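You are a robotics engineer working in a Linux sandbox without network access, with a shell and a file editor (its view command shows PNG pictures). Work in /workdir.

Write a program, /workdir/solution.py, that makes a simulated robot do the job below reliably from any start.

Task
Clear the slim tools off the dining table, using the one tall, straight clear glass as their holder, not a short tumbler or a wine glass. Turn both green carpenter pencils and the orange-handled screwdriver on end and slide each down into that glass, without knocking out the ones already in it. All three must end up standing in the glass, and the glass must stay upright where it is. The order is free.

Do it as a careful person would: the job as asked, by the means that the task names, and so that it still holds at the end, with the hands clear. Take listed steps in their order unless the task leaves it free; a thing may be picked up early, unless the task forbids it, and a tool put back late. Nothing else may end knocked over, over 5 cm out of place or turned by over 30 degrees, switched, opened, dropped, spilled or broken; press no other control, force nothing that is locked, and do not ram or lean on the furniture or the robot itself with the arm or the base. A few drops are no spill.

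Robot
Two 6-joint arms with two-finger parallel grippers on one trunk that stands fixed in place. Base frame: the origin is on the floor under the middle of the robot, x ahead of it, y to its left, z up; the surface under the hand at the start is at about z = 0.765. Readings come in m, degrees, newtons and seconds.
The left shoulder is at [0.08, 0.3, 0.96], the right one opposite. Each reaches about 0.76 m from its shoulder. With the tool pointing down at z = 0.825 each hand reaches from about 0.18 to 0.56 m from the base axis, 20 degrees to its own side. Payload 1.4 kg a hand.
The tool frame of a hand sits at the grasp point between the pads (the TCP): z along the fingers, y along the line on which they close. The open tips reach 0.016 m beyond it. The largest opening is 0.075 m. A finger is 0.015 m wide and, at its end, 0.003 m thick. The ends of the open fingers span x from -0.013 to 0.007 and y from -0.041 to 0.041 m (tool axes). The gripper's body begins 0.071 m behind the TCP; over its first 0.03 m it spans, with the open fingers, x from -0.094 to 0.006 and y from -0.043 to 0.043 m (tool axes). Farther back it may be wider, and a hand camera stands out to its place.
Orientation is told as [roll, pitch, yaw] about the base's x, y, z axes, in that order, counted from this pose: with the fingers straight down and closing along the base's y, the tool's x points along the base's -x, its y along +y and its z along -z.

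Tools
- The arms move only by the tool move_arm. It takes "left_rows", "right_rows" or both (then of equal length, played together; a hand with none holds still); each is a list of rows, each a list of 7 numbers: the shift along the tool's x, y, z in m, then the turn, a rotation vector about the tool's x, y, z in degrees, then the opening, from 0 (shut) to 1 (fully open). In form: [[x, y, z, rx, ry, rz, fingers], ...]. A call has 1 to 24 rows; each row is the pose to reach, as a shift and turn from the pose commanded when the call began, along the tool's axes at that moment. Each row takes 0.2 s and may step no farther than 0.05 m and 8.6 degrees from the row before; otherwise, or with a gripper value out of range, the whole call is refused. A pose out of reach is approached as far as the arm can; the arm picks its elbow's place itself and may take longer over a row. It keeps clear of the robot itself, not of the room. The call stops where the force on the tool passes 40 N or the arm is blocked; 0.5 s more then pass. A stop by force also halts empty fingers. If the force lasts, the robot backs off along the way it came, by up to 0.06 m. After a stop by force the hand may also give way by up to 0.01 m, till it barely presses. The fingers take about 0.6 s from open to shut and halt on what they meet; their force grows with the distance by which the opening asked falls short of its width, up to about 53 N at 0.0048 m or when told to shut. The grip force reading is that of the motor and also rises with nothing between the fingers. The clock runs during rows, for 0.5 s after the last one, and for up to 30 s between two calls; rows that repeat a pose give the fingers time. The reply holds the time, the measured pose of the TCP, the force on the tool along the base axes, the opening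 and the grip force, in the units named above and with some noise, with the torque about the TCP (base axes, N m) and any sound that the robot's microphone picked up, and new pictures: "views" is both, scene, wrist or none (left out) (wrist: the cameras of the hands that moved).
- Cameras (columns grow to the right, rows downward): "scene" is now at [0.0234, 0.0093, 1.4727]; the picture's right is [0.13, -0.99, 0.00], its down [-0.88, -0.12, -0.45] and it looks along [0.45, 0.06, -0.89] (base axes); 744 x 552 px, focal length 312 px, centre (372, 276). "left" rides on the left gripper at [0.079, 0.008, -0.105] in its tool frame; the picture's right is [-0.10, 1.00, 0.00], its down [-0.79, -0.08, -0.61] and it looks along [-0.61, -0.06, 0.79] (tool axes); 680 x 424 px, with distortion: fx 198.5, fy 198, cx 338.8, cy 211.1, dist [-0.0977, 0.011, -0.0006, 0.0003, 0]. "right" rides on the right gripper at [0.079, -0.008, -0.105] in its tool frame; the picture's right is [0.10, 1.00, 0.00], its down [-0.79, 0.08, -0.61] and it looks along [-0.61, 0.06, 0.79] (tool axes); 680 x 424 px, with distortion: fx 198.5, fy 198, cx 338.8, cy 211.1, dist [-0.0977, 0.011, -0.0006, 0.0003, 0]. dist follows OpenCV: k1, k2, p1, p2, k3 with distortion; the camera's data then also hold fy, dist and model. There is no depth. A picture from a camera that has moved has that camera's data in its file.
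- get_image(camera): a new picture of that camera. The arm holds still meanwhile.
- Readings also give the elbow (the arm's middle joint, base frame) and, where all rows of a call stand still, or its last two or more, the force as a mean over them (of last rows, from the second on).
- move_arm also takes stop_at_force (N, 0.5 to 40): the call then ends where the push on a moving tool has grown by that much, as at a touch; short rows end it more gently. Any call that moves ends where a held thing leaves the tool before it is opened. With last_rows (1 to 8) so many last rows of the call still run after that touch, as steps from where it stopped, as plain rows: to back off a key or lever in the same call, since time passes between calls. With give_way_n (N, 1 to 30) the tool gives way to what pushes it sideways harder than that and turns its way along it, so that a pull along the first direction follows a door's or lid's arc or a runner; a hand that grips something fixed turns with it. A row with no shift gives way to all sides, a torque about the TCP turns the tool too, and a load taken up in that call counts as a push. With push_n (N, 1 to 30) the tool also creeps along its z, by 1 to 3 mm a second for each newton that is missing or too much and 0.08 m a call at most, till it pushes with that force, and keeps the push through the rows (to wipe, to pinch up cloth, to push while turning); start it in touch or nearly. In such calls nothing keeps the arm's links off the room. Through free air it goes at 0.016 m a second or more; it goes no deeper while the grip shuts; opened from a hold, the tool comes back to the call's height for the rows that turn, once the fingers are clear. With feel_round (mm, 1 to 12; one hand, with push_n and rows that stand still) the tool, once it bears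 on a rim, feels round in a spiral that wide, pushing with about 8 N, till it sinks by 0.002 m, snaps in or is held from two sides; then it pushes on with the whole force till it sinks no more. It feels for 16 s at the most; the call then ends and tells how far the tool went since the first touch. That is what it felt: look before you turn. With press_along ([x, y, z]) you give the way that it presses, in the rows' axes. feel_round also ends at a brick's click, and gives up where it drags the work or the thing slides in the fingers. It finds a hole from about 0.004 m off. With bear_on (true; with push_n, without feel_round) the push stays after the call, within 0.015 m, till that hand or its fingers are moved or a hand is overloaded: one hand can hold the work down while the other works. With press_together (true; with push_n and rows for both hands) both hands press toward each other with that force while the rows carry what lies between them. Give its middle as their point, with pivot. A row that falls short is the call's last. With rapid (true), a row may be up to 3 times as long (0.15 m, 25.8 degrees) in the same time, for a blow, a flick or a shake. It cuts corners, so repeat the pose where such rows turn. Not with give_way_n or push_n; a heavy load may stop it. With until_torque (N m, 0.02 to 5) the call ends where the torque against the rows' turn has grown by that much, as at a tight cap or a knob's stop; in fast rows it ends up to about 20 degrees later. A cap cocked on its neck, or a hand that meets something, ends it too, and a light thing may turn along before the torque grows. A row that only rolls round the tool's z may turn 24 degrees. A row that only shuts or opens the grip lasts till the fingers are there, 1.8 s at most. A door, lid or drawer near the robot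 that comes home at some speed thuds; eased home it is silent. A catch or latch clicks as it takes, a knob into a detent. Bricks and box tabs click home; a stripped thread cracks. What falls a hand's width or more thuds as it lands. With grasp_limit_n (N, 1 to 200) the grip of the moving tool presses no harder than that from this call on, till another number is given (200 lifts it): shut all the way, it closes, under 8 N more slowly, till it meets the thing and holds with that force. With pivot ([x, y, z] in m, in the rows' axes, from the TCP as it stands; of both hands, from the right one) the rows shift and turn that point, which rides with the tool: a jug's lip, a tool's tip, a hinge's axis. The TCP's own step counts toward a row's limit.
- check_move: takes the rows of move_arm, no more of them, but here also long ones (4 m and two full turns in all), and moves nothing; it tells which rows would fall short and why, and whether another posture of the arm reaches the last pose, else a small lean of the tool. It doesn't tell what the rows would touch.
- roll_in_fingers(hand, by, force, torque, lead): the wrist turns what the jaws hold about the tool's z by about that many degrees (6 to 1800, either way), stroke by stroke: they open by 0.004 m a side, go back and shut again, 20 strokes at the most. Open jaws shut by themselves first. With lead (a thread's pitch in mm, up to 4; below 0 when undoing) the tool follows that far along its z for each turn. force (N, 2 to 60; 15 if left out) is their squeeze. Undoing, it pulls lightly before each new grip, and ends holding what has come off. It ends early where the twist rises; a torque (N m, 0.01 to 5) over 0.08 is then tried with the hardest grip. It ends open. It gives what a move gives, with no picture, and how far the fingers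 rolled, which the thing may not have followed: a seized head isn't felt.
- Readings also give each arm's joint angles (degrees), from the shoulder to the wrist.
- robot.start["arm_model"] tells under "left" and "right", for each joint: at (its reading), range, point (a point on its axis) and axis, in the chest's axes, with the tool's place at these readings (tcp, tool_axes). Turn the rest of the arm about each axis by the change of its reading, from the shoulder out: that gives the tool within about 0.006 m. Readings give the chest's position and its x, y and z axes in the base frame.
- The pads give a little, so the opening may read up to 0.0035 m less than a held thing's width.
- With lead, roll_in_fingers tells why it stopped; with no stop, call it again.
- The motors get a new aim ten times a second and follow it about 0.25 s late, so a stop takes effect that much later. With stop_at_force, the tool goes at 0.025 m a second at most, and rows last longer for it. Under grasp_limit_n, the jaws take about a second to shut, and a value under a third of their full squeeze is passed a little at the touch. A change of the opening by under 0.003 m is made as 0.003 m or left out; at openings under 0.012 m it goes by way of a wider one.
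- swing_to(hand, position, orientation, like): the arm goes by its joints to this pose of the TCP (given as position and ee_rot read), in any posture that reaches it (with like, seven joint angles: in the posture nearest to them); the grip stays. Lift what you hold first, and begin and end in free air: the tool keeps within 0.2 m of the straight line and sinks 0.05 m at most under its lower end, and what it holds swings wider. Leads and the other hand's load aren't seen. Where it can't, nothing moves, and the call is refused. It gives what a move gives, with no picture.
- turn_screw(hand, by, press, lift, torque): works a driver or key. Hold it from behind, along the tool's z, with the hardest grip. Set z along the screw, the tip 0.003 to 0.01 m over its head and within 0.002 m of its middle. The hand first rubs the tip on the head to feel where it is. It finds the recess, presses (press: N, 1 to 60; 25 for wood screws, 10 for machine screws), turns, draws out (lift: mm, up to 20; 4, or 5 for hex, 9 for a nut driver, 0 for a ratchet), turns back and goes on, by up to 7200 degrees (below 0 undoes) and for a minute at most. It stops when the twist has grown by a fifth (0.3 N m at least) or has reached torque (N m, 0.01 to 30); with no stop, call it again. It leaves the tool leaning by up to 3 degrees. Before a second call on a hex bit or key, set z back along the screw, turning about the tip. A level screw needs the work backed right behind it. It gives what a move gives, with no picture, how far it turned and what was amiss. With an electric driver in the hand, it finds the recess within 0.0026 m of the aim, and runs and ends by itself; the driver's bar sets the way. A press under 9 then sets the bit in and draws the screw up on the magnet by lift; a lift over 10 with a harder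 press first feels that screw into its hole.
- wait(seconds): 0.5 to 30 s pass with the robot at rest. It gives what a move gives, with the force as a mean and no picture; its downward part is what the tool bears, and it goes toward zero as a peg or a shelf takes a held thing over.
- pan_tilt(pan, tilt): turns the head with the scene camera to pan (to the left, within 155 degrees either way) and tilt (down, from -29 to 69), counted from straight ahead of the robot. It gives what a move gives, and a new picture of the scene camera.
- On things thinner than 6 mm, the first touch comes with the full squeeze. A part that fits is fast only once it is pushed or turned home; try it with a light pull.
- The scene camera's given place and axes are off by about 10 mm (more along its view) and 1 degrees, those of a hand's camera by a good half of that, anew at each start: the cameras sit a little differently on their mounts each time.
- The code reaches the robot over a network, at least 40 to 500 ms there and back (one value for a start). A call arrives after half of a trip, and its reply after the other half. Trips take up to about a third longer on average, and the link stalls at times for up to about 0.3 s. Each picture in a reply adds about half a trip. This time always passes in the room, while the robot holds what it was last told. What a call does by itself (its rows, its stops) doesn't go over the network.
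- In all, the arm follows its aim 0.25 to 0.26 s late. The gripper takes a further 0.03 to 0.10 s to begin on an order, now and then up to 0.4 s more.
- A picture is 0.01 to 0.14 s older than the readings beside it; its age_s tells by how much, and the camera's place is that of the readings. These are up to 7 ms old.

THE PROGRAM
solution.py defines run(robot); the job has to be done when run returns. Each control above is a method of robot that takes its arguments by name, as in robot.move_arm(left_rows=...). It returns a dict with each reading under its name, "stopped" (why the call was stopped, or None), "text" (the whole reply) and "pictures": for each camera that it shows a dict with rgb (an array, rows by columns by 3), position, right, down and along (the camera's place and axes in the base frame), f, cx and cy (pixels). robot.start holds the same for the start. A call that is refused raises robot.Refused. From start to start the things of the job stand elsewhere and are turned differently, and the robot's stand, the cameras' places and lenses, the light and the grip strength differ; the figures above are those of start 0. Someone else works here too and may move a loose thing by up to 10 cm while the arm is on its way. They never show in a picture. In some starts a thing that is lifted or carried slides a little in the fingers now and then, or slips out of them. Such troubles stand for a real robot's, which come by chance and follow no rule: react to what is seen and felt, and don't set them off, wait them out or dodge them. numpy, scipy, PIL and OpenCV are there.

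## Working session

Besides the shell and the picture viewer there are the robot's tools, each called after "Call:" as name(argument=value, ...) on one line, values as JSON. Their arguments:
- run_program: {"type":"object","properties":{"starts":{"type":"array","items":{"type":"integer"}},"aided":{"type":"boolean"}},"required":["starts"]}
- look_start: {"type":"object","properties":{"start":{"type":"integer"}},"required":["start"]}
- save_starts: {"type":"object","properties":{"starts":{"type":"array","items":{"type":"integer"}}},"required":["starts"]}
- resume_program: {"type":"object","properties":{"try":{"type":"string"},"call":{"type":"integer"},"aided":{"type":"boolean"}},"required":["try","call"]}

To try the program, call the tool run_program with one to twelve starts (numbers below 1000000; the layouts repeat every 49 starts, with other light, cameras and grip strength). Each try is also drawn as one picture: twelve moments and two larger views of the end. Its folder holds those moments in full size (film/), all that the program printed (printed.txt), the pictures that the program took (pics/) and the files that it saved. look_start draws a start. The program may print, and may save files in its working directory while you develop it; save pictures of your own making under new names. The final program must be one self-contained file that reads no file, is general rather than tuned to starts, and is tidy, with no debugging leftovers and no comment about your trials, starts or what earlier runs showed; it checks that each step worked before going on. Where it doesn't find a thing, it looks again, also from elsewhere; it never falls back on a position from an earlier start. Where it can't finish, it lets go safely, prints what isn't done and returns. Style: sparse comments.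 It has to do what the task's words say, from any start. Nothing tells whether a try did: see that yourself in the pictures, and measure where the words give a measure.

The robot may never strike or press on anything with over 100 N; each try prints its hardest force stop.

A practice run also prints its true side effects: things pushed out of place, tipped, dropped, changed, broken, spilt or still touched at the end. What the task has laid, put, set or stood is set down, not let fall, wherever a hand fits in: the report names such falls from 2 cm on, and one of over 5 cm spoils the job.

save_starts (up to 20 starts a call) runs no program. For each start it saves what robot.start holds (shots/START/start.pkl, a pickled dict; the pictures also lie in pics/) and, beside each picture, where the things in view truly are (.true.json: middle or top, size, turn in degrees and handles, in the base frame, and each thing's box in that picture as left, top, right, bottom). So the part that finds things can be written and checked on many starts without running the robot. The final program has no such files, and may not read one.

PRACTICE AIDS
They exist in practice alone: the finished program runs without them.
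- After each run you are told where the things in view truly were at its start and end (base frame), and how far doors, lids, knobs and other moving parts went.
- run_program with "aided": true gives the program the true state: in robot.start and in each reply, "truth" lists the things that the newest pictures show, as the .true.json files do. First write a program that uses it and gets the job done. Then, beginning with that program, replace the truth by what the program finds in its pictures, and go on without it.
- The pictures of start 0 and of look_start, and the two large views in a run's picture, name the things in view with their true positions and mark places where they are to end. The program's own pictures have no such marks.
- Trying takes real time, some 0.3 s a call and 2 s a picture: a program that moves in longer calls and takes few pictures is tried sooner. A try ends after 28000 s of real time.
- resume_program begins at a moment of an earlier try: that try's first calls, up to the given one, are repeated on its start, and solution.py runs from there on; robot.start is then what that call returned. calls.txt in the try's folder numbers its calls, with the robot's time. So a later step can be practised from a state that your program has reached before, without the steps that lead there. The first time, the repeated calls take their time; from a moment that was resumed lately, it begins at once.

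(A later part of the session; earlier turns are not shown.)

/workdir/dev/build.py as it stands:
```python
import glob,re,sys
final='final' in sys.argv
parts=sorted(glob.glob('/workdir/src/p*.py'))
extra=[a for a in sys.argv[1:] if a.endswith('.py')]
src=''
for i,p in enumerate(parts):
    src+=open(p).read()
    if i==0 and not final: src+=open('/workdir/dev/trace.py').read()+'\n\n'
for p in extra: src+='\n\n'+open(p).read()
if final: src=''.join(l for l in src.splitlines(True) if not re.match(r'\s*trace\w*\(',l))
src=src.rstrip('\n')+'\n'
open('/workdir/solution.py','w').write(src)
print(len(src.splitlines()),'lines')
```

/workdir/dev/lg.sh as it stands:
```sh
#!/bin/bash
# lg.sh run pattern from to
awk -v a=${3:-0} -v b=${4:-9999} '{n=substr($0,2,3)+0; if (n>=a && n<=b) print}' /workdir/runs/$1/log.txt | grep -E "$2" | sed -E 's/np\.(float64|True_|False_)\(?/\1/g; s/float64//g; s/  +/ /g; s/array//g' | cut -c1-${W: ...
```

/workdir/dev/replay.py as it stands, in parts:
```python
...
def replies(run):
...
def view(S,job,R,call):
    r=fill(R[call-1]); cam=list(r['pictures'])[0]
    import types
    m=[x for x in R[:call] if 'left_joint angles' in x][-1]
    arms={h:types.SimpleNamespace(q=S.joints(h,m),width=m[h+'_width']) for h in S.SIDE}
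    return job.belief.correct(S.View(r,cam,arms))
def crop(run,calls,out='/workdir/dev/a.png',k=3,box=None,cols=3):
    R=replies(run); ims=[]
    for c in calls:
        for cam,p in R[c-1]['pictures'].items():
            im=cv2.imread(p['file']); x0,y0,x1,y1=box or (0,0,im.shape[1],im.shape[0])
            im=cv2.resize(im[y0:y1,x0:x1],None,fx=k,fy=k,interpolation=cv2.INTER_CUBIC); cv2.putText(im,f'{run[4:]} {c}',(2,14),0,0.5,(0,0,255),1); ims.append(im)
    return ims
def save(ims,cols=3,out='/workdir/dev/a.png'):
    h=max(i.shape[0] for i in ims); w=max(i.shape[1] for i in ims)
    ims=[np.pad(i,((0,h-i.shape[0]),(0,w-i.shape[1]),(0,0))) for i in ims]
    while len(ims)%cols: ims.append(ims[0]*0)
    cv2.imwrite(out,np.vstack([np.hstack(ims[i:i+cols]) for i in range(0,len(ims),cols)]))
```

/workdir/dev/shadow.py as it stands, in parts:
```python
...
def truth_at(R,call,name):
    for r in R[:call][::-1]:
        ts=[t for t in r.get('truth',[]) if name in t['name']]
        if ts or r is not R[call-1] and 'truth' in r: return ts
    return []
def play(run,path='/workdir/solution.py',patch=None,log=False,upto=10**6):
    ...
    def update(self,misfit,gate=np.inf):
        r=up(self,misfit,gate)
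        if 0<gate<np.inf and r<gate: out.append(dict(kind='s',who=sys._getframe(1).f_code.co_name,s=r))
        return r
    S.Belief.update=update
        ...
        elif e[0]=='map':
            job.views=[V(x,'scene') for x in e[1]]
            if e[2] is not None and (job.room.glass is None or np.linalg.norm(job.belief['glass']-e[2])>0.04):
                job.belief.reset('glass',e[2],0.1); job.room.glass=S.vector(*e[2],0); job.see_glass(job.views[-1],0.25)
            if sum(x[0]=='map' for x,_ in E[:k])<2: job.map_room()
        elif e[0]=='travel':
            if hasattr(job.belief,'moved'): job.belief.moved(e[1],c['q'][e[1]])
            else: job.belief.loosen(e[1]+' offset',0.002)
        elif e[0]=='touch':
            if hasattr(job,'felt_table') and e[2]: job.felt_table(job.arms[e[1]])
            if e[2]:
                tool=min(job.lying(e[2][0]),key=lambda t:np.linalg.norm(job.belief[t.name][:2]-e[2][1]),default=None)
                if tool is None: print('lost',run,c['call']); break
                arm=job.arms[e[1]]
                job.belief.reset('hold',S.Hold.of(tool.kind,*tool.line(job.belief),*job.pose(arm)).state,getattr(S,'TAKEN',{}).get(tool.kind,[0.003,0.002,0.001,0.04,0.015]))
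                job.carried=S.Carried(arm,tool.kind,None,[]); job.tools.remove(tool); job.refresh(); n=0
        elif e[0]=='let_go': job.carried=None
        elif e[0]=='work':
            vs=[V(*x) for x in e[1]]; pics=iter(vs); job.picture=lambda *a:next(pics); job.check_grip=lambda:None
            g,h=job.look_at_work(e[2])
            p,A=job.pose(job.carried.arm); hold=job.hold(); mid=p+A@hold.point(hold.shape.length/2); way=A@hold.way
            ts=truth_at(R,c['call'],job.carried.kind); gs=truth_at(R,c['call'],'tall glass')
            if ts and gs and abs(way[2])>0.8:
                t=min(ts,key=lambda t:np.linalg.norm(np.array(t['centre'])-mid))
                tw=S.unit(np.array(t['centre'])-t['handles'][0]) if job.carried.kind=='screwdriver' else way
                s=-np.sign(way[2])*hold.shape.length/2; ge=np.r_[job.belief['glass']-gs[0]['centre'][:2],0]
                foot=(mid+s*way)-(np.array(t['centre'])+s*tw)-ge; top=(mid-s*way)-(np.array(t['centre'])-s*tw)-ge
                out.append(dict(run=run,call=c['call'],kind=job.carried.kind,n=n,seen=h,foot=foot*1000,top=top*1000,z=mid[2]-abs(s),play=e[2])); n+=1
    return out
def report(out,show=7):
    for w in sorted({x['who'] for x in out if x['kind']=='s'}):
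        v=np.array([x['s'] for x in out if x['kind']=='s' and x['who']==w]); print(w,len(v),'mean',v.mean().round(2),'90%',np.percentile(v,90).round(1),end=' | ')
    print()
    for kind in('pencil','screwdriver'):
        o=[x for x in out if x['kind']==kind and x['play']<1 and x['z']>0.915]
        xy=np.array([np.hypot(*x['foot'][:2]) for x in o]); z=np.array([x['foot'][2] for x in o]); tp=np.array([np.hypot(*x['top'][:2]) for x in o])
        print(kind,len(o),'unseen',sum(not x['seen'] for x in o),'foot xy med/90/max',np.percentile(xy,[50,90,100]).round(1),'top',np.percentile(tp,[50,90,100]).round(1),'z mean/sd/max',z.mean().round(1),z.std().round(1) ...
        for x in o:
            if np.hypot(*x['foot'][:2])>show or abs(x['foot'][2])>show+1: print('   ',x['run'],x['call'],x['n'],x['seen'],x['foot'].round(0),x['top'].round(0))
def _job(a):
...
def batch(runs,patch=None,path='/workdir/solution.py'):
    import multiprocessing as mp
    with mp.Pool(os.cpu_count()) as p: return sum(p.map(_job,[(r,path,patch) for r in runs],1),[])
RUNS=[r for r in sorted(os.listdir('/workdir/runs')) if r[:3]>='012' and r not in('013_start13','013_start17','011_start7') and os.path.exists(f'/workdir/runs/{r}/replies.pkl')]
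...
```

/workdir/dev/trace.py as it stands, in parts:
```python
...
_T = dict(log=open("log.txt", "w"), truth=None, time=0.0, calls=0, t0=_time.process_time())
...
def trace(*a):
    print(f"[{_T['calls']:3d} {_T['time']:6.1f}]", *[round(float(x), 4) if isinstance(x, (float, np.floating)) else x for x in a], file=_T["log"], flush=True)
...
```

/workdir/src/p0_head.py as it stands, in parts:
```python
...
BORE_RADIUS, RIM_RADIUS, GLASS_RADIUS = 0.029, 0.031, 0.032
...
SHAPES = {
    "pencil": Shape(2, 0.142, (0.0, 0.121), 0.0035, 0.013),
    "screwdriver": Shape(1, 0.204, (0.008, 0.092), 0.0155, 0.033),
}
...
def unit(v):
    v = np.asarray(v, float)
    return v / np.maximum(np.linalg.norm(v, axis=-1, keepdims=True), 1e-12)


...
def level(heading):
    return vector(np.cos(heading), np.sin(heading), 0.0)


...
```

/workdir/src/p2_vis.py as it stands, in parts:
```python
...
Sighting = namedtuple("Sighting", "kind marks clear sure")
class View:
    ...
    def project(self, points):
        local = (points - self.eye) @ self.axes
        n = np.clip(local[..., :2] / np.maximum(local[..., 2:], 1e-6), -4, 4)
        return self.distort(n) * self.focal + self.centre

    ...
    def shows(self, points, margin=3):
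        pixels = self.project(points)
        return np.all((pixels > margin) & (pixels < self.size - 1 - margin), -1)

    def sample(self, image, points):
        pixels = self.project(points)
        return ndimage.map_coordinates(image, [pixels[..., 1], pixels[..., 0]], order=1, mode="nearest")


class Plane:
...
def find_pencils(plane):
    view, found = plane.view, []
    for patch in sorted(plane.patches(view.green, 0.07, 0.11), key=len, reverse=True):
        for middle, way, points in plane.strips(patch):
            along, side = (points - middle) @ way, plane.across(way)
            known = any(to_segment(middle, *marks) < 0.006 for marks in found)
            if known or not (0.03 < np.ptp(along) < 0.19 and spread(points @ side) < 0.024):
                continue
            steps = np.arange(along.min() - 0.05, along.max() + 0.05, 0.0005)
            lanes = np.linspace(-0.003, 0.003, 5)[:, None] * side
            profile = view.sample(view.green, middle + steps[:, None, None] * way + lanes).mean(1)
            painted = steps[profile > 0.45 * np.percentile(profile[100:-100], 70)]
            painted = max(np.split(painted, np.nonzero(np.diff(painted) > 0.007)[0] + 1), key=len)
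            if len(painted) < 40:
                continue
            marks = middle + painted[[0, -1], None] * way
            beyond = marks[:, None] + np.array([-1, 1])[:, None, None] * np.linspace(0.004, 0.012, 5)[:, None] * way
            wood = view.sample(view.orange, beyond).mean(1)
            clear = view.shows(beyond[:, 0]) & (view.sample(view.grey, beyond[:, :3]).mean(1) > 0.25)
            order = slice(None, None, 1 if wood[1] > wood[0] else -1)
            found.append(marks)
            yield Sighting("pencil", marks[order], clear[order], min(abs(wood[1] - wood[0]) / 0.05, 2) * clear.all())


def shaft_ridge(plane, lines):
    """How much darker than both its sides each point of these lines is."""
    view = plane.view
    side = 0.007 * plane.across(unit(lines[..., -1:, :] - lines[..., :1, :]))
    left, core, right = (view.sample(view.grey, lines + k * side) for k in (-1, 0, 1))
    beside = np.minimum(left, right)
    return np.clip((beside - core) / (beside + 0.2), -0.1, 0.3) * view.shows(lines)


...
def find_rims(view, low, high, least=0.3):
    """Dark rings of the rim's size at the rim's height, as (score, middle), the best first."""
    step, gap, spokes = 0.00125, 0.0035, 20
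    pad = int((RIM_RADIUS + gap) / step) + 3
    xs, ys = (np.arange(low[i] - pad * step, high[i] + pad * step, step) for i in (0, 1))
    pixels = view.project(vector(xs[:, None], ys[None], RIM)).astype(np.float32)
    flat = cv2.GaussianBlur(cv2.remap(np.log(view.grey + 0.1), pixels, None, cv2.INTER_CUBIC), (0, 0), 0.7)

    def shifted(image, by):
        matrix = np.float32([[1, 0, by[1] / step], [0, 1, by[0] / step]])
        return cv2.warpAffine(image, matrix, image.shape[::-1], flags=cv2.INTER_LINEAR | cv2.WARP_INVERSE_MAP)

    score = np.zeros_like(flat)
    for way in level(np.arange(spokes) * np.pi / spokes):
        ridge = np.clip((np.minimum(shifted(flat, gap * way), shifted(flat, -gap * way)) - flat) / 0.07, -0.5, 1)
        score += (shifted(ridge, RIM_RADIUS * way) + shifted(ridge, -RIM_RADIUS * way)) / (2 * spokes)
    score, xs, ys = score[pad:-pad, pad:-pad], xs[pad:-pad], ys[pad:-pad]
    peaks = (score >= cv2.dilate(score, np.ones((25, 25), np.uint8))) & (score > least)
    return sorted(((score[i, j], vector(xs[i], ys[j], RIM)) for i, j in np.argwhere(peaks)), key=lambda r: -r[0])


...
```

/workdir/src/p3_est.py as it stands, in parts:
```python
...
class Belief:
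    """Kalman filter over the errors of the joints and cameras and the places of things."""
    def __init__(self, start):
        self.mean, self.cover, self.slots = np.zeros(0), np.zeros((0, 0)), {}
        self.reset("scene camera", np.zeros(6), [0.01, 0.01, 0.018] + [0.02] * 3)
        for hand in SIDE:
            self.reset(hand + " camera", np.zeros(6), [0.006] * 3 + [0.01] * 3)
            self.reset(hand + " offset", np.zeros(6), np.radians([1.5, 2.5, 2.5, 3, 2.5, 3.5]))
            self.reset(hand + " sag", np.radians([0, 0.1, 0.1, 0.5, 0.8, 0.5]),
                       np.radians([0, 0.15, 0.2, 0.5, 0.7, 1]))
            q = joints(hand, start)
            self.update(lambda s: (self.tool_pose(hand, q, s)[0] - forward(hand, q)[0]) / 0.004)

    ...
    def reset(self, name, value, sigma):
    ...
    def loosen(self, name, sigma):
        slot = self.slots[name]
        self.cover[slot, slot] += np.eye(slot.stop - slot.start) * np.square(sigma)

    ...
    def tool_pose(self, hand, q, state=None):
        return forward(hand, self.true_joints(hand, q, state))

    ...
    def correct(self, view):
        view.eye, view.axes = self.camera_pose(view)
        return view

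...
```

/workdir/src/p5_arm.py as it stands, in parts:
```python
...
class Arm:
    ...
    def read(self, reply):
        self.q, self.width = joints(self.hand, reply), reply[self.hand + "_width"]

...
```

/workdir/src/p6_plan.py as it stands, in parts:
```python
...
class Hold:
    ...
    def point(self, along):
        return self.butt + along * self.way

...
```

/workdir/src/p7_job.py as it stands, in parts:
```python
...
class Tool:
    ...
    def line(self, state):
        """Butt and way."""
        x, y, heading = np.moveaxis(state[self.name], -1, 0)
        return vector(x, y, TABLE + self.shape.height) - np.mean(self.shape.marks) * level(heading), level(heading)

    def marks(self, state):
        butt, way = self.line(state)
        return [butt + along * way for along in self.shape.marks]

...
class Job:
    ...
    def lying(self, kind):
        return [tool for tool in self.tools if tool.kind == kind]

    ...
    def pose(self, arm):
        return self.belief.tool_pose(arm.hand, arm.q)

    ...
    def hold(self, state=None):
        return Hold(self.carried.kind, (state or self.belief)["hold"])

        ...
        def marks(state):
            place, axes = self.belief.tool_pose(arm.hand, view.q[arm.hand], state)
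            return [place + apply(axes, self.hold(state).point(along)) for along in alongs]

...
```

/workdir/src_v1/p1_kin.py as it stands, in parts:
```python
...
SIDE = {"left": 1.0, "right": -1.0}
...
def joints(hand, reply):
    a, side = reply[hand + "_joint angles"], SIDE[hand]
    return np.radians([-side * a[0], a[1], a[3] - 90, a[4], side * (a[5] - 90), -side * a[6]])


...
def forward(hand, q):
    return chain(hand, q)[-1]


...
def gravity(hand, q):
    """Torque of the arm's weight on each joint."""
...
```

View /workdir/dev/a.png

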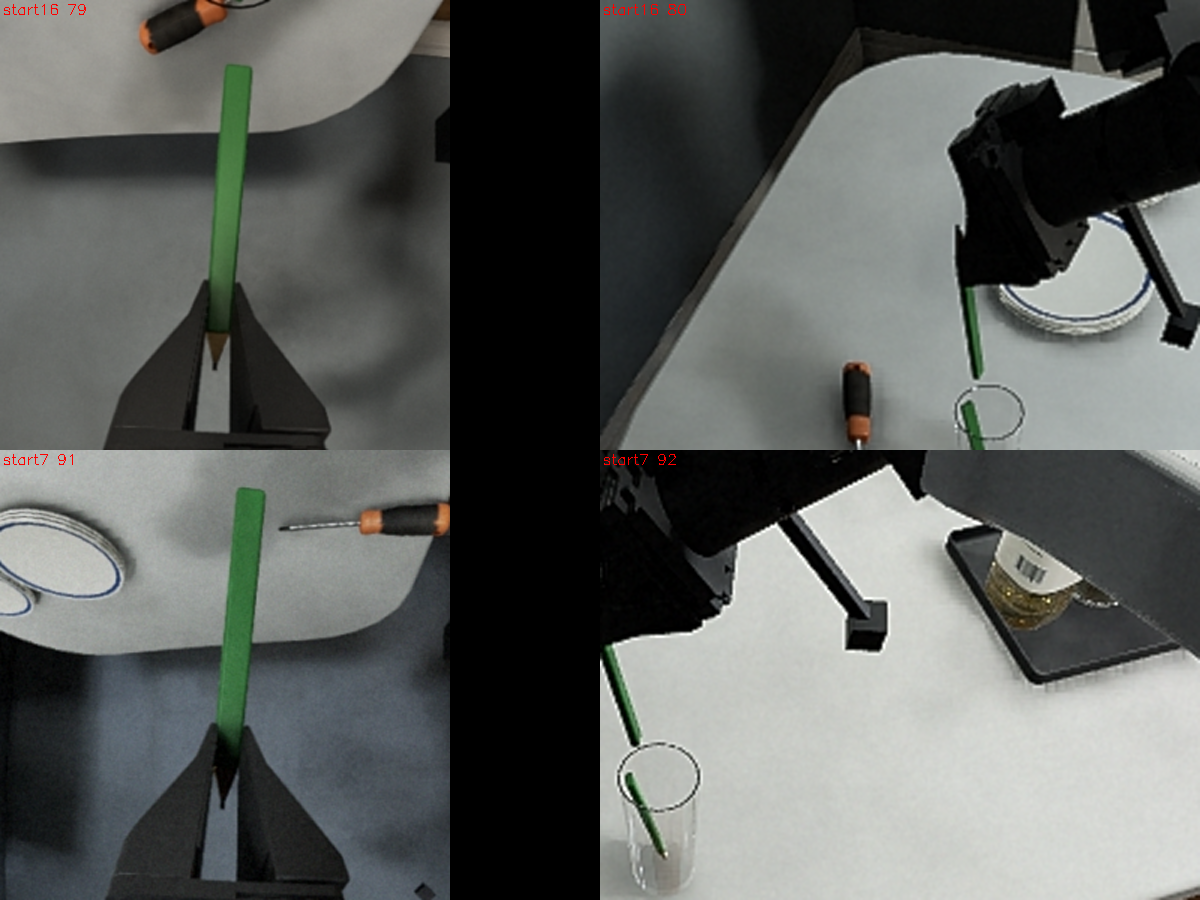

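```bash
cd /workdir && W=220 dev/lg.sh 012_start7 "lying pencil|look" 71 82 | cut -c1-200; W=220 dev/lg.sh 013_start16 "lying pencil|look" 58 70 | cut -c1-200; python3 -c "
import sys; sys.path.insert(0,'dev')
from replay import *
save(crop('012_start7',[76,78],k=2,box=(190,40,490,300))+crop('013_start16',[66,68],k=2,box=(190,40,490,300)),2)"
```

```text
[ 71 159.4] lying pencil [(([ 0.306, -0.315]), True_, 1.0)] [(0.6, 0, 0)]
[ 71 159.4] look scene {'screwdriver 3', 'glass', 'pencil 2'} | pencil 2: [3. 4.] 0d | screwdriver 3: [-1. 0.] 0d | glass [-1. 2.]
[ 71 159.4] lying pencil [(([ 0.306, -0.315]), True_, 1.1)] [(0.8, 0, 0)]
[ 71 159.4] look scene {'screwdriver 3', 'glass', 'pencil 2'} | pencil 2: [3. 4.] 0d | screwdriver 3: [-1. 0.] 0d | glass [-1. 2.]
[ 71 159.4] lying pencil [(([ 0.307, -0.315]), True_, 1.4)] [(0.8, 0, 0)]
[ 71 159.4] look scene {'screwdriver 3', 'glass', 'pencil 2'} | pencil 2: [3. 4.] 0d | screwdriver 3: [-1. 0.] 0d | glass [-1. 3.]
[ 73 169.9] lying pencil [(([ 0.307, -0.315]), True_, 0.9)] [(0.8, 0, 0)]
[ 73 169.9] look scene {'screwdriver 3', 'glass', 'pencil 2'} | pencil 2: [3. 4.] 0d | screwdriver 3: [-1. 0.] 0d | glass [-1. 3.]
[ 74 169.9] lying pencil [] []
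[ 74 169.9] look right {'glass'} | pencil 2: [3. 4.] 0d | screwdriver 3: [-1. 0.] 0d | glass [-1. 3.]
[ 76 174.5] lying pencil [(([ 0.305, -0.316]), True_, 2.0)] [(2.8, 0, 0)]
[ 76 174.5] look right {'pencil 2'} | pencil 2: [-18. -0.] -180d | screwdriver 3: [-1. 0.] 0d | glass [-1. 3.]
[ 78 177.2] lying pencil [(([ 0.306, -0.316]), True_, 2.0)] [(2.0, 0, 0)]
[ 78 177.2] look right {'pencil 2'} | pencil 2: [-18. -0.] -180d | screwdriver 3: [-1. 0.] 0d | glass [-1. 3.]
[ 80 179.2] lying pencil [(([ 0.306, -0.316]), True_, 2.0)] [(2.3, 0, 0)]
[ 80 179.2] look right {'pencil 2'} | pencil 2: [-18. -0.] -180d | screwdriver 3: [-1. 1.] 0d | glass [-1. 3.]
[ 58 130.6] lying pencil [(([ 0.294, -0.266]), False_, 0.0)] [(4.0, 0, 0)]
[ 58 130.6] look right {'glass', 'screwdriver 2', 'pencil 3'} | screwdriver 2: [4. 4.] 1d | pencil 3: [-13. -8.] -179d | glass [1. 3.]
[ 63 146.8] lying pencil [(([ 0.293, -0.266]), False_, 0.0)] [(4.3, 0, 0)]
[ 63 146.8] look scene {'glass', 'screwdriver 2', 'pencil 3'} | screwdriver 2: [4. 4.] 1d | pencil 3: [-12. -8.] -179d | glass [1. 3.]
[ 63 146.8] lying pencil [(([ 0.292, -0.268]), False_, 0.0)] [(4.4, 0, 0)]
[ 63 146.8] look scene {'glass', 'screwdriver 2', 'pencil 3'} | screwdriver 2: [4. 4.] 1d | pencil 3: [-12. -8.] -179d | glass [1. 3.]
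[ 63 146.8] lying pencil [(([ 0.293, -0.267]), True_, 1.9)] [(2.4, 0, 0)]
[ 63 146.8] look scene {'glass', 'screwdriver 2', 'pencil 3'} | screwdriver 2: [4. 5.] 1d | pencil 3: [-13. -8.] -179d | glass [1. 3.]
[ 65 158.7] lying pencil [(([ 0.293, -0.267]), False_, 0.0)] [(4.2, 0, 0)]
[ 65 158.7] look scene {'glass', 'screwdriver 2', 'pencil 3'} | screwdriver 2: [4. 5.] 1d | pencil 3: [-13. -8.] -179d | glass [0. 3.]
[ 66 158.7] lying pencil [] []
[ 66 158.7] look right set() | screwdriver 2: [4. 5.] 1d | pencil 3: [-13. -8.] -179d | glass [0. 3.]
[ 68 163.6] lying pencil [(([ 0.292, -0.264]), True_, 2.0)] [(4.1, 0, 0)]
[ 68 163.6] look right {'pencil 3'} | screwdriver 2: [3. 5.] 1d | pencil 3: [-12. -7.] -179d | glass [-0. 4.]
[ 70 165.6] lying pencil [(([ 0.294, -0.264]), True_, 2.0)] [(2.2, 0, 0)]
[ 70 165.6] look right {'pencil 3'} | screwdriver 2: [3. 6.] 1d | pencil 3: [-12. -7.] -179d | glass [-0. 4.]
```

View /workdir/dev/a.png

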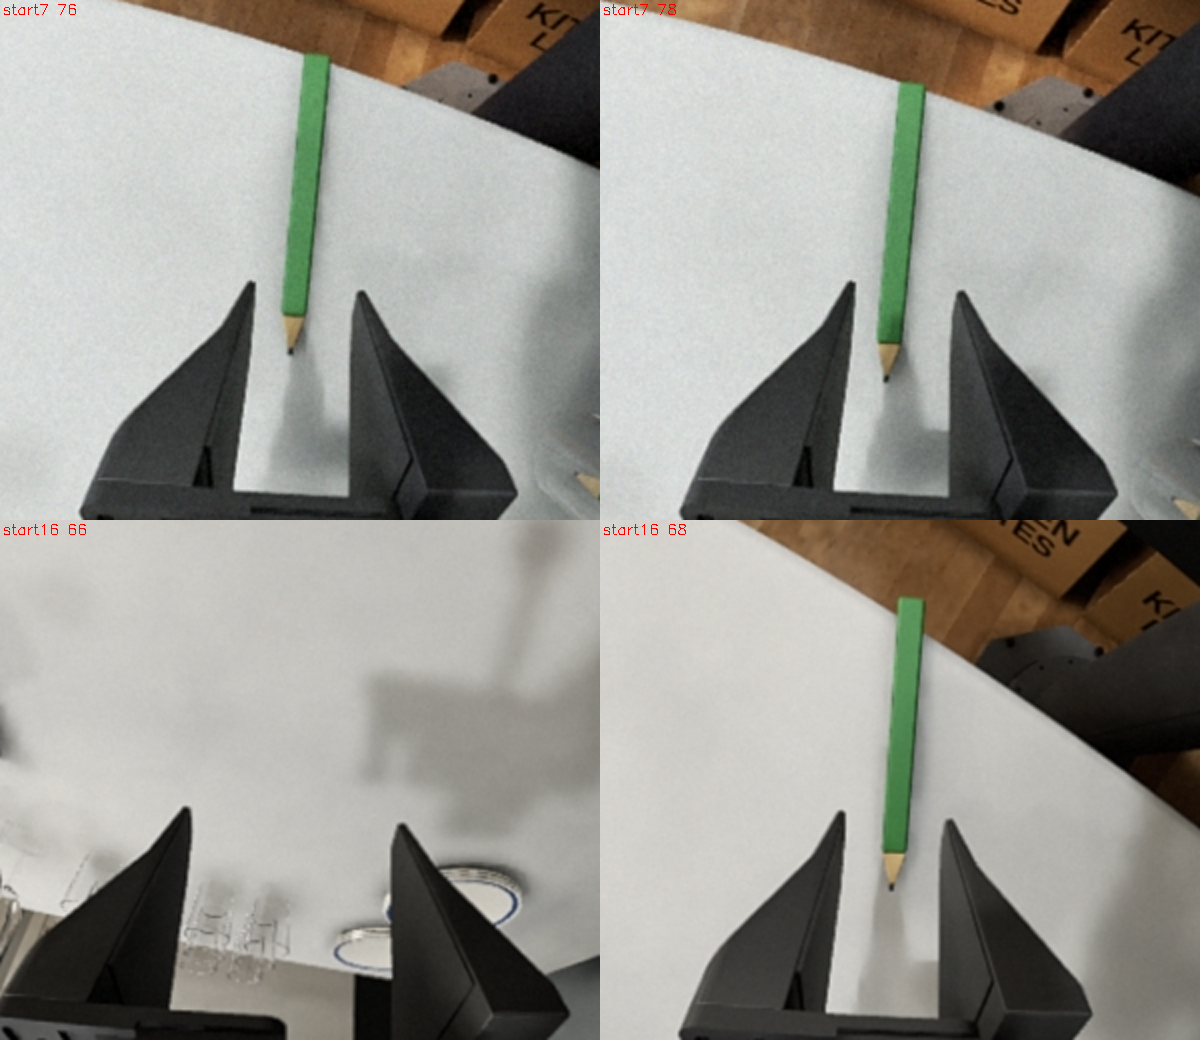

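```bash
cd /workdir && python3 - <<'E'
p='src/p2_vis.py'; s=open(p).read()
old=s[s.index("            wood = view.sample(view.orange, beyond).mean(1)"):s.index("def shaft_ridge")]
new='''            beside = np.concatenate([beyond + 0.012 * side, beyond - 0.012 * side], 1)
            wood = view.sample(view.orange, beyond).mean(1) - view.sample(view.orange, beside).mean(1)
            lead = np.diff(np.where(view.sample(view.bare, beside).mean(1) > 0.6, wood - 0.03, 0))[0]
            full = np.ptp(painted) > 0.96 * np.ptp(SHAPES["pencil"].marks)
            clear = view.shows(beyond[:, 0]) & (full | (view.sample(view.grey, beyond[:, :3]).mean(1) > 0.25))
            order = slice(None, None, 1 if lead > 0 else -1)
            found.append(marks)
            yield Sighting("pencil", marks[order], clear[order], min(abs(lead) / 0.05, 2) * clear.all())


'''
s=s.replace(old,new)
old=s[s.index("    step, gap, spokes = 0.00125, 0.0035, 20"):s.index("    xs, ys = (np.arange(low[i]")]
new='''    step, gap, spokes = 0.00125, 0.0035, 20
    radii = RIM_RADIUS * (np.linspace(0.88, 1.12, 7) if view.camera in SIDE else np.ones(1))
    pad = int((radii[-1] + gap) / step) + 3
'''
s=s.replace(old,new)
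old=s[s.index("    score = np.zeros_like(flat)\n"):s.index("    peaks = (score >= cv2.dilate")]
new='''    scores = np.zeros(radii.shape + flat.shape, np.float32)
    for way in level(np.arange(spokes) * np.pi / spokes):
        ridge = np.clip((np.minimum(shifted(flat, gap * way), shifted(flat, -gap * way)) - flat) / 0.07, -0.5, 1)
        scores += [(shifted(ridge, radius * way) + shifted(ridge, -radius * way)) / (2 * spokes) for radius in radii]
    score, xs, ys = scores.max(0)[pad:-pad, pad:-pad], xs[pad:-pad], ys[pad:-pad]
'''
s=s.replace(old,new)
open(p,'w').write(s)

p='dev/shadow.py'; s=open(p).read()
s=s.replace("out.append(dict(run=run,","hd=S.unit(A[:,2]*(1,1,0)); F=np.array([hd,np.cross(S.UP,hd),S.UP]); foot,top=F@foot,F@top\n                out.append(dict(hd=np.degrees(np.arctan2(hd[1],hd[0])),hand=job.carried.arm.hand,hold=hold.state*[1000,1000,1000,57.3,57.3],run=run,")
s=s.replace("x['foot'].round(0),x['top'].round(0))","x['foot'].round(0),x['top'].round(0),x['hand'],round(x['hd']),x['hold'].round(0))")
s=s.replace("        elif e[0]=='touch':\n","        elif e[0]=='touch':\n            if e[2]:\n                t=min(job.lying(e[2][0]),key=lambda t:np.linalg.norm(job.belief[t.name][:2]-e[2][1]),default=None); ts=truth_at(R,c['call'],e[2][0])\n                if t and ts:\n                    b,w=t.line(job.belief); tt=min(ts,key=lambda x:np.linalg.norm(x['centre']-b-0.07*w))\n                    if w@S.level(np.radians(tt['yaw']))<0: print('FLIPPED',run,c['call'])\n")
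open(p,'w').write(s)
E
python3 dev/build.py; export OMP_NUM_THREADS=1 OPENBLAS_NUM_THREADS=1; time python3 dev/shadow.py 2>&1 | tail -30
```

```text
1691 lines
match 546 mean 2.34 90% 5.5 | see_fingers 214 mean 1.04 90% 2.5 | see_glass 414 mean 1.03 90% 3.0 | take 455 mean 0.63 90% 1.7 | 
pencil 26 unseen 0 foot xy med/90/max [1.5 2.6 4.4] top [1.5 2.6 4.4] z mean/sd/max -2.2 3.0 7.6
screwdriver 16 unseen 1 foot xy med/90/max [ 9.5 12.9 15.5] top [ 3.6 12.5 18.1] z mean/sd/max -3.9 8.4 27.5
    012_start7 166 1 True [ 7.  2. -1.] [-3. -1. -0.] right 68 [45. -5.  0.  8.  1.]
    013_start11 253 1 True [10. -0. -1.] [ 1.  0. -0.] left -45 [49. -4.  0.  7. -1.]
    013_start14 211 1 True [ 9. -3.  1.] [ 1. -1. -0.] left -74 [45. -3. -1. 28. -1.]
    013_start14 235 4 True [15. -2. -1.] [ 4.  3. -1.] left -70 [46. -3. -1. 29. -1.]
    013_start15 125 1 True [ 8. -4. -3.] [ 4.  0. -2.] left -51 [50.  4. -0. 28. -0.]
    013_start16 132 1 True [12.  5. -4.] [-1. -1. -4.] left -67 [44. -5. -0.  6.  0.]
    013_start18 172 1 False [-12.  -4. -28.] [  6.  10. -25.] left -68 [48. -3. -0. -1. -2.]
    013_start18 179 3 True [ -0.  -8. -20.] [  8.  10. -19.] left -67 [52.  1.  0.  2. -4.]
    013_start18 197 6 True [  2. -10. -13.] [ 13.  12. -12.] left -67 [55.  5.  1.  1. -5.]
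    013_start19 165 1 True [ 8. -4.  0.] [-1. -3.  1.] left -45 [48. -4. -1. 28. -0.]
    013_start19 190 4 True [ 8. -3. -1.] [ 2. -3. -1.] left -52 [48. -3. -1. 29. -0.]
    013_start19 215 7 True [ 7. -4. -2.] [ 2. -3. -1.] left -51 [48. -2. -1. 27. -0.]
    013_start20 201 1 True [ 6. -8.  3.] [ 4. -2.  3.] left -76 [47. -3. -0. 18. -0.]
    013_start20 214 3 True [ 8. -8.  2.] [ 4. -0.  1.] left -76 [53. -5. -0. 19. -1.]
    013_start20 232 6 True [11. -4. -0.] [ 3.  5. -2.] left -83 [58. -8. -1. 26. -1.]
real	2m21.064s
user	4m18.289s
sys	0m3.972s
```

```bash
cd /workdir && cat > dev/t14.py <<'E'
import sys; sys.path.insert(0,'/workdir/dev')
import shadow; from shadow import *
ims=[]
def patch(S):
    f=S.Job.see_held
    def g(job,views):
        r=f(job,views)
        if S._T['calls'] in patch.calls:
            p,A=job.pose(job.carried.arm); h=job.hold()
            for v in views:
                job.belief.correct(v)
                im=cv2.imread(patch.R[S._T['calls']-(1 if v.camera=='scene' else 2)]['pictures'][v.camera]['file'])
                k=4 if v.camera=='scene' else 1.5
                im=cv2.resize(im,None,fx=k,fy=k,interpolation=cv2.INTER_CUBIC)
                P=(v.project(np.array([p+A@h.point(a) for a in (0,0.008,0.092,h.shape.length)]))+0.5)*k
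                for q in P: cv2.circle(im,tuple(q.astype(int)),3,(0,255,0),1)
                t=truth_at(patch.R,S._T['calls'],'screw')[0]; ge=np.r_[job.belief['glass']-truth_at(patch.R,S._T['calls'],'tall glass')[0]['centre'][:2],0]
                for q in (v.project(np.array([t['centre'],t['handles'][0]])+ge)+0.5)*k: cv2.circle(im,tuple(q.astype(int)),3,(255,0,0),1)
                x,y=(P[[0,-1]].mean(0) if v.camera=='scene' else (340*k,220)); x,y=int(x),max(int(y),220)
                ims.append(im[y-220:y+220,x-110:x+110].copy())
        return r
    S.Job.see_held=g
for run,c in (('013_start11',253),('013_start16',132),('013_start14',235),('013_start20',201),('013_start18',197),('012_start7',166)):
    patch.calls=[c]; patch.R=replies(run); play(run,patch=patch,upto=c)
save(ims,6)
E
OMP_NUM_THREADS=1 python3 dev/t14.py
```

```text
(no output)
```

View /workdir/dev/a.png

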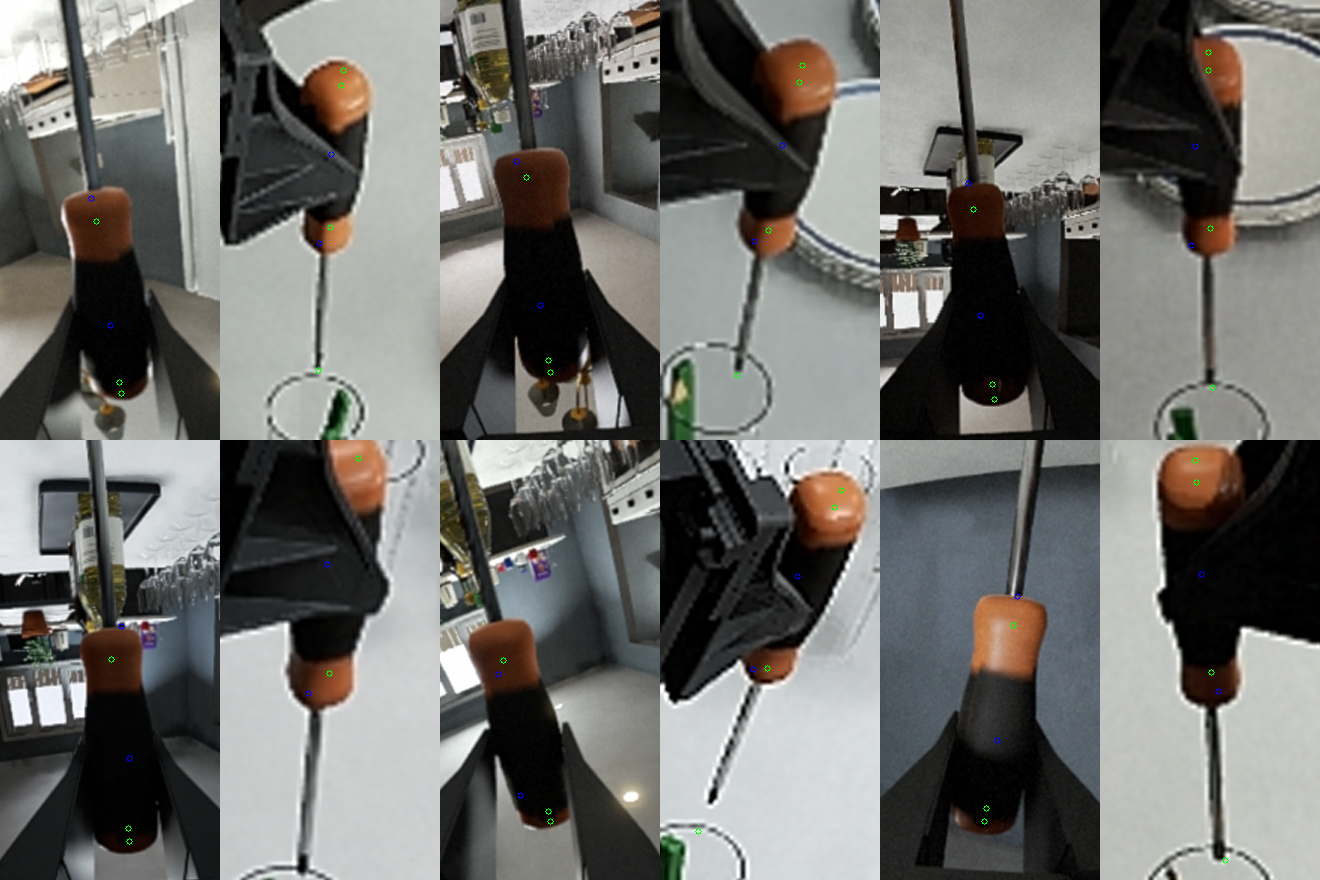

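```bash
cd /workdir && cat > dev/t15.py <<'E'
import sys; sys.path.insert(0,'/workdir/dev')
from shadow import *
def patch(S):
    def tb(job,what,seen):
        b=job.belief; h='left'; sl=b.slots[h+' offset']
        if what in(h,'both'): S.trace('  BEL',what,seen,'q',np.degrees(job.arms[h].q).round(0),'off',np.degrees(b[h+' offset']).round(1),'sd',np.degrees(np.sqrt(np.diag(b.cover)[sl])).round(1),'sag',np.degrees(b[h+' sag']).round(1),'cam',(b[h+' camera']*1000).round(0))
    S.trace_belief=tb
play('013_start18',patch=patch,log=(146,172),upto=172)
E
OMP_NUM_THREADS=1 python3 dev/t15.py | grep -vE "blade|lying pencil|fingertip" | sed -E 's/np\.(float64|True_|False_)\(?/\1/g; s/float64//g; s/  +/ /g; s/array//g' | cut -c1-220;  W=200 dev/lg.sh 013_start18 "touch|look left|PLAN" 146 166 | cut -c1-160
```

```text
[150 0.0] rim scene 0.7683 [-1.3 1.2 0. ] 0.5725
[150 0.0] lying screwdriver [(([0.569, 0.244]), True_, 2.0)] [(1.2, 0, 0)]
[150 0.0] rim scene 0.8264 [-0. -0. 0.] 0.0
[150 0.0] lying screwdriver [(([0.569, 0.244]), True_, 2.0)] [(1.2, 0, 0)]
[150 0.0] rim scene 0.8588 [-0. -0. 0.] 0.0
[150 0.0] lying screwdriver [(([0.569, 0.243]), True_, 2.0)] [(1.6, 0, 0)]
[153 0.0] lying screwdriver [(([0.565, 0.228]), True_, 2.0)] [(13.6, 0, 0)]
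[153 0.0] BEL left {'screwdriver 3'} q [ 10. 43. -34. 74. -36. -98.] off [ 1.3 -1.3 1.6 -3.2 -1.9 -3.2] sd [0.5 1.4 1.5 1.1 0.6 0.7] sag [ 0. -0. 0.1 0.4 1.6 0.5] cam [ 10. -3. 10. -11. -1. -2.]
[155 0.0] rim left 0.8257 [16.2 3.7 0. ] 17.6916
[155 0.0] lying screwdriver [(([0.562, 0.231]), False_, 0.0)] [(168.2, 0, 0)]
[155 0.0] BEL left {'glass'} q [ -32. 58. -57. 58. -34. -104.] off [-0. -1.7 0.8 -3.5 -1.2 -3.9] sd [0.3 1.4 1.4 1.1 0.5 0.6] sag [0. 0.2 0.1 0.6 1.7 0.5] cam [ 12. -3. 10. -15. -11. -9.]
[158 0.0] lying screwdriver [(([0.579, 0.234]), True_, 2.0)] [(18.9, 0, 0)]
[158 0.0] BEL left {'screwdriver 3'} q [-14. 60. -46. 70. 12. 61.] off [-0.1 -2.5 1.1 -3.1 -1. -4.4] sd [0.3 1.4 1.4 1.1 0.5 0.6] sag [0. 0.3 0.1 0.2 1.4 0.5] cam [ 13. -3. 10. -11. -19. -7.]
[160 0.0] lying screwdriver [(([0.574, 0.233]), True_, 2.0)] [(8.0, 0, 0)]
[160 0.0] BEL left {'screwdriver 3'} q [-14. 62. -42. 63. 12. 61.] off [-0. -2.6 1.2 -3.2 -1.1 -4.2] sd [0.3 1.3 1.3 1. 0.5 0.6] sag [0. 0.3 0.1 0.2 1.1 0.5] cam [ 12. -3. 9. -11. -17. -6.]
[169 0.0] rim scene 0.7356 [-1.3 1.2 0. ] 0.5691
[169 0.0] held left [ True False] [[0.0, -0.0, 4.0], [-6.0, -2.0, 59.0]]
[169 0.0] held left [ True False] [[8.0, -0.0, 81.0], [-4.0, -2.0, 65.0]]
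[169 0.0] held scene [ True False] [[-0.0, -12.0, 100.0], [1.0, -9.0, 120.0]]
[169 0.0] held scene [ True False] [[-3.0, -15.0, 18.0], [-4.0, -18.0, 13.0]]
[169 0.0] fit line [6.5), 3.8)]
[169 0.0] fit line [8.1), 20.8)]
[169 0.0] fit marks 79.7
[169 0.0] fit marks 91.2
[169 0.0] hold [47.5 -3. -0.2 -1.1 -1.7] mid err [ -0. 8. -20.] true tilt 89 yaw 117.0 mine tilt 82 yaw 137 [0.534, -0.174, 0.84] 0
[169 0.0] BEL both (True, True) q [-35. 29. -10. -10. -31. 7.] off [-0.2 -2. 0.6 -2.6 -0.9 -4.8] sd [0.3 1.3 1.3 1. 0.5 0.6] sag [0. 0.3 0. 0. 1.1 0.5] cam [ 13. -3. 9. -15. -24. -3.]
[172 0.0] rim scene 0.7708 [-1.3 1.2 0. ] 0.5711
[172 0.0] held scene [ True False] [[-3.0, 5.0, 98.0], [-6.0, -13.0, 53.0]]
[172 0.0] held scene [ True True] [[-4.0, -10.0, 22.0], [-6.0, -14.0, 43.0]]
[172 0.0] fit line []
[172 0.0] fit line [14.8), 17.7)]
[172 0.0] hold [47.5 -3. -0.2 -1.1 -1.7] mid err [ 2. 5. -26.] true tilt 98 yaw -49.0 mine tilt 86 yaw -68 [0.534, -0.174, 0.84] 0
[172 0.0] BEL both (True, False) q [-38. 36. -14. -27. -29. 3.] off [-0.2 -2. 0.6 -2.6 -0.9 -4.8] sd [0.3 1.3 1.3 1. 0.5 0.6] sag [0. 0.3 0. 0. 1.1 0.5] cam [ 13. -3. 9. -15. -24. -3.]
[150 307.5] PLAN screwdriver 3 Plan(cost=2.0430251391736993), hand='left', grip=Grip(at=0.05, side=1, tilt=5, lean=-12, skew=0, cost=1.4666666666666668), target
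[153 321.3] look left {'screwdriver 3'} | screwdriver 3: [-5. 4.] 2d | glass [0. 4.]
[155 326.6] look left {'glass'} | screwdriver 3: [-4. 2.] 2d | glass [0. 3.]
[155 326.6] PLAN screwdriver 3 Plan(cost=2.062606640943931), hand='left', grip=Grip(at=0.05, side=1, tilt=5, lean=-12, skew=0, cost=1.4666666666666668), target=
[158 339.3] look left {'screwdriver 3'} | screwdriver 3: [-3. 0.] 2d | glass [1. 1.]
[160 341.1] look left {'screwdriver 3'} | screwdriver 3: [-2. -0.] 2d | glass [1. 0.]
[161 342.7] touch 0.0 -1.8154
[162 343.8] touch 0.003 -0.9368
[163 344.9] touch 0.006 1.4631
[164 345.9] touch 0.009 3.5191
```

```bash
cd /workdir && python3 - <<'E'
p='dev/shadow.py'; s=open(p).read()
s=s.replace("""        r=up(self,misfit,gate)
        if 0<gate<np.inf and r<gate: out.append(dict(kind='s',who=sys._getframe(1).f_code.co_name,s=r))
""","""        c0=self.cover; r=up(self,misfit,gate)
        if 0<gate<np.inf and r<gate: out.append(dict(kind='s',who=sys._getframe(1).f_code.co_name,s=r,ld=np.linalg.slogdet(c0+1e-14*np.eye(len(c0)))[1]-np.linalg.slogdet(self.cover+1e-14*np.eye(len(c0)))[1]))
""")
s=s.replace("'90%',np.percentile(v,90).round(1),end=' | ')","'99%',np.percentile(v,99).round(1),end=' | ')")
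s=s.replace("    print()\n","    print('NLL',round(sum(x['s']+x['ld'] for x in out if x['kind']=='s')),'n',sum(x['kind']=='s' for x in out))\n")
s=s.replace("                out.append(dict(hd=","                pass\n                out.append(dict(hd=").replace("foot,top=F@foot,F@top","foot,top=F@foot-(job.carried.kind=='screwdriver')*np.array([0.009,0,0]),F@top")
open(p,'w').write(s)
E
cat > dev/t16.py <<'E'
import sys; sys.path.insert(0,'/workdir/dev')
from shadow import *
def base(S): pass
def walk(S):
    S.Belief.moved=lambda b,h,q: b.loosen(h+' offset',0.005)
def back(S,t0=0.05):
    init=S.Belief.__init__
    def i2(b,start):
        rs=S.Belief.reset
        b.mean,b.cover,b.slots=np.zeros(0),np.zeros((0,0)),{}
        b.reset("scene camera", np.zeros(6), [0.01, 0.01, 0.018] + [0.02] * 3)
        for hand in S.SIDE:
            b.reset(hand + " camera", np.zeros(6), [0.006] * 3 + [0.01] * 3)
            b.reset(hand + " offset", np.zeros(6), np.radians([1.5, 2.5, 2.5, 3, 2.5, 3.5]))
            b.reset(hand + " sag", np.radians(P['sag']),np.radians(P['sagsd']))
            b.reset(hand + " play", np.radians(P['play']),np.radians(P['playsd']))
            b.reset(hand + " jit", np.zeros(6),np.radians(P['jit']))
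            q = S.joints(hand, start)
            b.update(lambda s: (b.tool_pose(hand, q, s)[0] - S.forward(hand, q)[0]) / P['p0'])
    S.Belief.__init__=i2
    def je(b,hand,q,state=None):
        state=state or b; g=S.gravity(hand,q)
        return state[hand+' offset']+state[hand+' sag']*g+state[hand+' play']*np.tanh(g/P['t0'])+state[hand+' jit']
    S.Belief.joint_error=je
    def moved(b,h,q): b.loosen(h+' offset',P['walk']); b.reset(h+' jit',np.zeros(6),np.radians(P['jit']))
    S.Belief.moved=moved
D=dict(sag=[0,.1,.1,.5,.8,.5],sagsd=[0,.15,.2,.5,.7,1],play=[0]*6,playsd=[0]*6,jit=[0]*6,p0=0.004,t0=0.05,walk=0.002)
X={'base':{},'walk':dict(walk=0.005),'play':dict(play=[0,0,0,.3,.3,.3],playsd=[0,0,0,.5,.5,.5],sag=[0,.1,.1,.3,.4,.2]),'jit':dict(jit=[.2,.15,.2,.4,.4,.6]),'stiff':dict(sagsd=[0,.05,.08,.3,.5,.7]),'p0':dict(p0=0.01)}
exec(open('/workdir/dev/x16.py').read()) if os.path.exists('/workdir/dev/x16.py') else None
for name in sys.argv[1:]:
    P=dict(D,**X[name]); print('==',name,X[name]); report(batch(RUNS,back),show=11); sys.stdout.flush()
E
export OMP_NUM_THREADS=1 OPENBLAS_NUM_THREADS=1; python3 dev/t16.py base walk play jit stiff p0 > /tmp/t16.out 2>&1; cat /tmp/t16.out
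```

```text
Still running in the background as job /tmp/bash_jobs.1000/4962303bbad3 (pid 4630).
```

```bash
cut -c1-170 /tmp/t16.out
```

```text
== base {}
match 546 mean 2.34 99% 18.8 | see_fingers 214 mean 1.04 99% 5.9 | see_glass 414 mean 1.03 99% 11.3 | take 455 mean 0.63 99% 4.5 | NLL 5393 n 1629
pencil 26 unseen 0 foot xy med/90/max [1.5 2.6 4.4] top [1.5 2.6 4.4] z mean/sd/max -2.2 3.0 7.6
screwdriver 16 unseen 1 foot xy med/90/max [ 5.5 12.2 21.5] top [ 3.6 12.5 18.1] z mean/sd/max -3.9 8.4 27.5
    013_start18 172 1 False [-21.  -4. -28.] [  6.  10. -25.] left -68 [48. -3. -0. -1. -2.]
    013_start18 179 3 True [ -9.  -8. -20.] [  8.  10. -19.] left -67 [52.  1.  0.  2. -4.]
    013_start18 197 6 True [ -7. -10. -13.] [ 13.  12. -12.] left -67 [55.  5.  1.  1. -5.]
== walk {'walk': 0.005}
match 547 mean 1.99 99% 16.4 | see_fingers 213 mean 1.0 99% 6.0 | see_glass 417 mean 0.75 99% 8.4 | take 458 mean 0.62 99% 6.3 | NLL 5580 n 1635
pencil 26 unseen 0 foot xy med/90/max [1.6 3.4 4.6] top [1.6 3.4 4.6] z mean/sd/max -2.5 3.1 6.7
screwdriver 16 unseen 1 foot xy med/90/max [ 4.9 14.3 23.9] top [ 4.6 10.4 13.8] z mean/sd/max -4.5 8.5 28.9
    013_start18 172 1 False [-24.  -4. -29.] [  6.  10. -26.] left -68 [51. -3. -1. -1. -2.]
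    013_start18 179 3 True [ -8. -12. -22.] [  7.   7. -21.] left -68 [53.  0.  0.  3. -4.]
    013_start18 197 6 True [ -8. -12.  -9.] [11.  9. -9.] left -67 [54.  4.  1.  1. -5.]
== play {'play': [0, 0, 0, 0.3, 0.3, 0.3], 'playsd': [0, 0, 0, 0.5, 0.5, 0.5], 'sag': [0, 0.1, 0.1, 0.3, 0.4, 0.2]}
match 546 mean 2.3 99% 18.8 | see_fingers 214 mean 1.03 99% 6.3 | see_glass 415 mean 0.94 99% 8.5 | take 454 mean 0.66 99% 6.6 | NLL 5418 n 1629
pencil 26 unseen 0 foot xy med/90/max [1.5 2.4 4.2] top [1.5 2.4 4.2] z mean/sd/max -2.3 3.0 8.0
screwdriver 16 unseen 1 foot xy med/90/max [ 5.6 10.4 22.6] top [ 3.9 11.2 17.5] z mean/sd/max -4.4 8.4 27.6
    013_start18 172 1 False [-22.  -3. -28.] [  6.  10. -25.] left -68 [47. -4. -0. -2. -2.]
    013_start18 179 3 True [ -7.  -6. -21.] [  6.   8. -20.] left -67 [51. -1. -0.  3. -3.]
    013_start18 197 6 True [ -6.  -9. -13.] [ 13.  12. -12.] left -67 [55.  5.  1.  1. -4.]
== jit {'jit': [0.2, 0.15, 0.2, 0.4, 0.4, 0.6]}
match 549 mean 1.88 99% 16.3 | see_fingers 213 mean 0.99 99% 6.1 | see_glass 417 mean 0.6 99% 6.0 | take 453 mean 0.57 99% 5.1 | NLL 5547 n 1632
pencil 26 unseen 0 foot xy med/90/max [1.9 3.1 3.8] top [1.9 3.1 3.8] z mean/sd/max -2.4 2.9 6.2
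screwdriver 16 unseen 0 foot xy med/90/max [ 5.4 12.6 19. ] top [ 4.5 12.9 16.8] z mean/sd/max -2.4 4.3 11.4
    013_start14 211 1 True [-19.  -3.   3.] [ 3. -0.  4.] left -74 [47. -4. -1. 22. -1.]
    013_start18 197 6 True [ -8. -11. -10.] [12. 11. -9.] left -67 [55.  7.  1.  1. -5.]
    013_start21 142 1 True [-11.  -2.   4.] [-1.  2.  4.] left -76 [51. -8. -1. 15. -1.]
== stiff {'sagsd': [0, 0.05, 0.08, 0.3, 0.5, 0.7]}
match 544 mean 2.25 99% 17.7 | see_fingers 214 mean 1.04 99% 5.8 | see_glass 415 mean 1.04 99% 10.9 | take 459 mean 0.65 99% 5.3 | NLL 5305 n 1632
pencil 26 unseen 0 foot xy med/90/max [1.3 2.4 4.1] top [1.3 2.4 4.1] z mean/sd/max -2.0 2.9 6.5
screwdriver 16 unseen 0 foot xy med/90/max [3.8 7.7 9.4] top [ 4.1 13.2 14.9] z mean/sd/max -2.6 4.0 10.5
== p0 {'p0': 0.01}
match 547 mean 2.32 99% 19.3 | see_fingers 214 mean 1.01 99% 5.8 | see_glass 412 mean 0.9 99% 10.2 | take 453 mean 0.66 99% 7.1 | NLL 5408 n 1626
pencil 26 unseen 0 foot xy med/90/max [1.4 2.6 4.1] top [1.4 2.6 4.1] z mean/sd/max -2.3 2.6 6.1
screwdriver 16 unseen 1 foot xy med/90/max [ 6.3 15.8 21.9] top [ 3.8 12.7 16.8] z mean/sd/max -4.1 8.8 28.7
    013_start14 211 1 True [-19.  -2.   2.] [3. 0. 4.] left -74 [47. -5. -1. 22. -2.]
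    013_start18 172 1 False [-22.  -3. -29.] [  6.  11. -26.] left -68 [47. -5. -0. -1. -2.]
    013_start18 179 3 True [-10.  -6. -21.] [  8.  10. -20.] left -68 [51. -1.  0.  1. -4.]
    013_start18 197 6 True [ -5.  -8. -13.] [ 12.  12. -12.] left -67 [54.  3.  1.  2. -4.]
```

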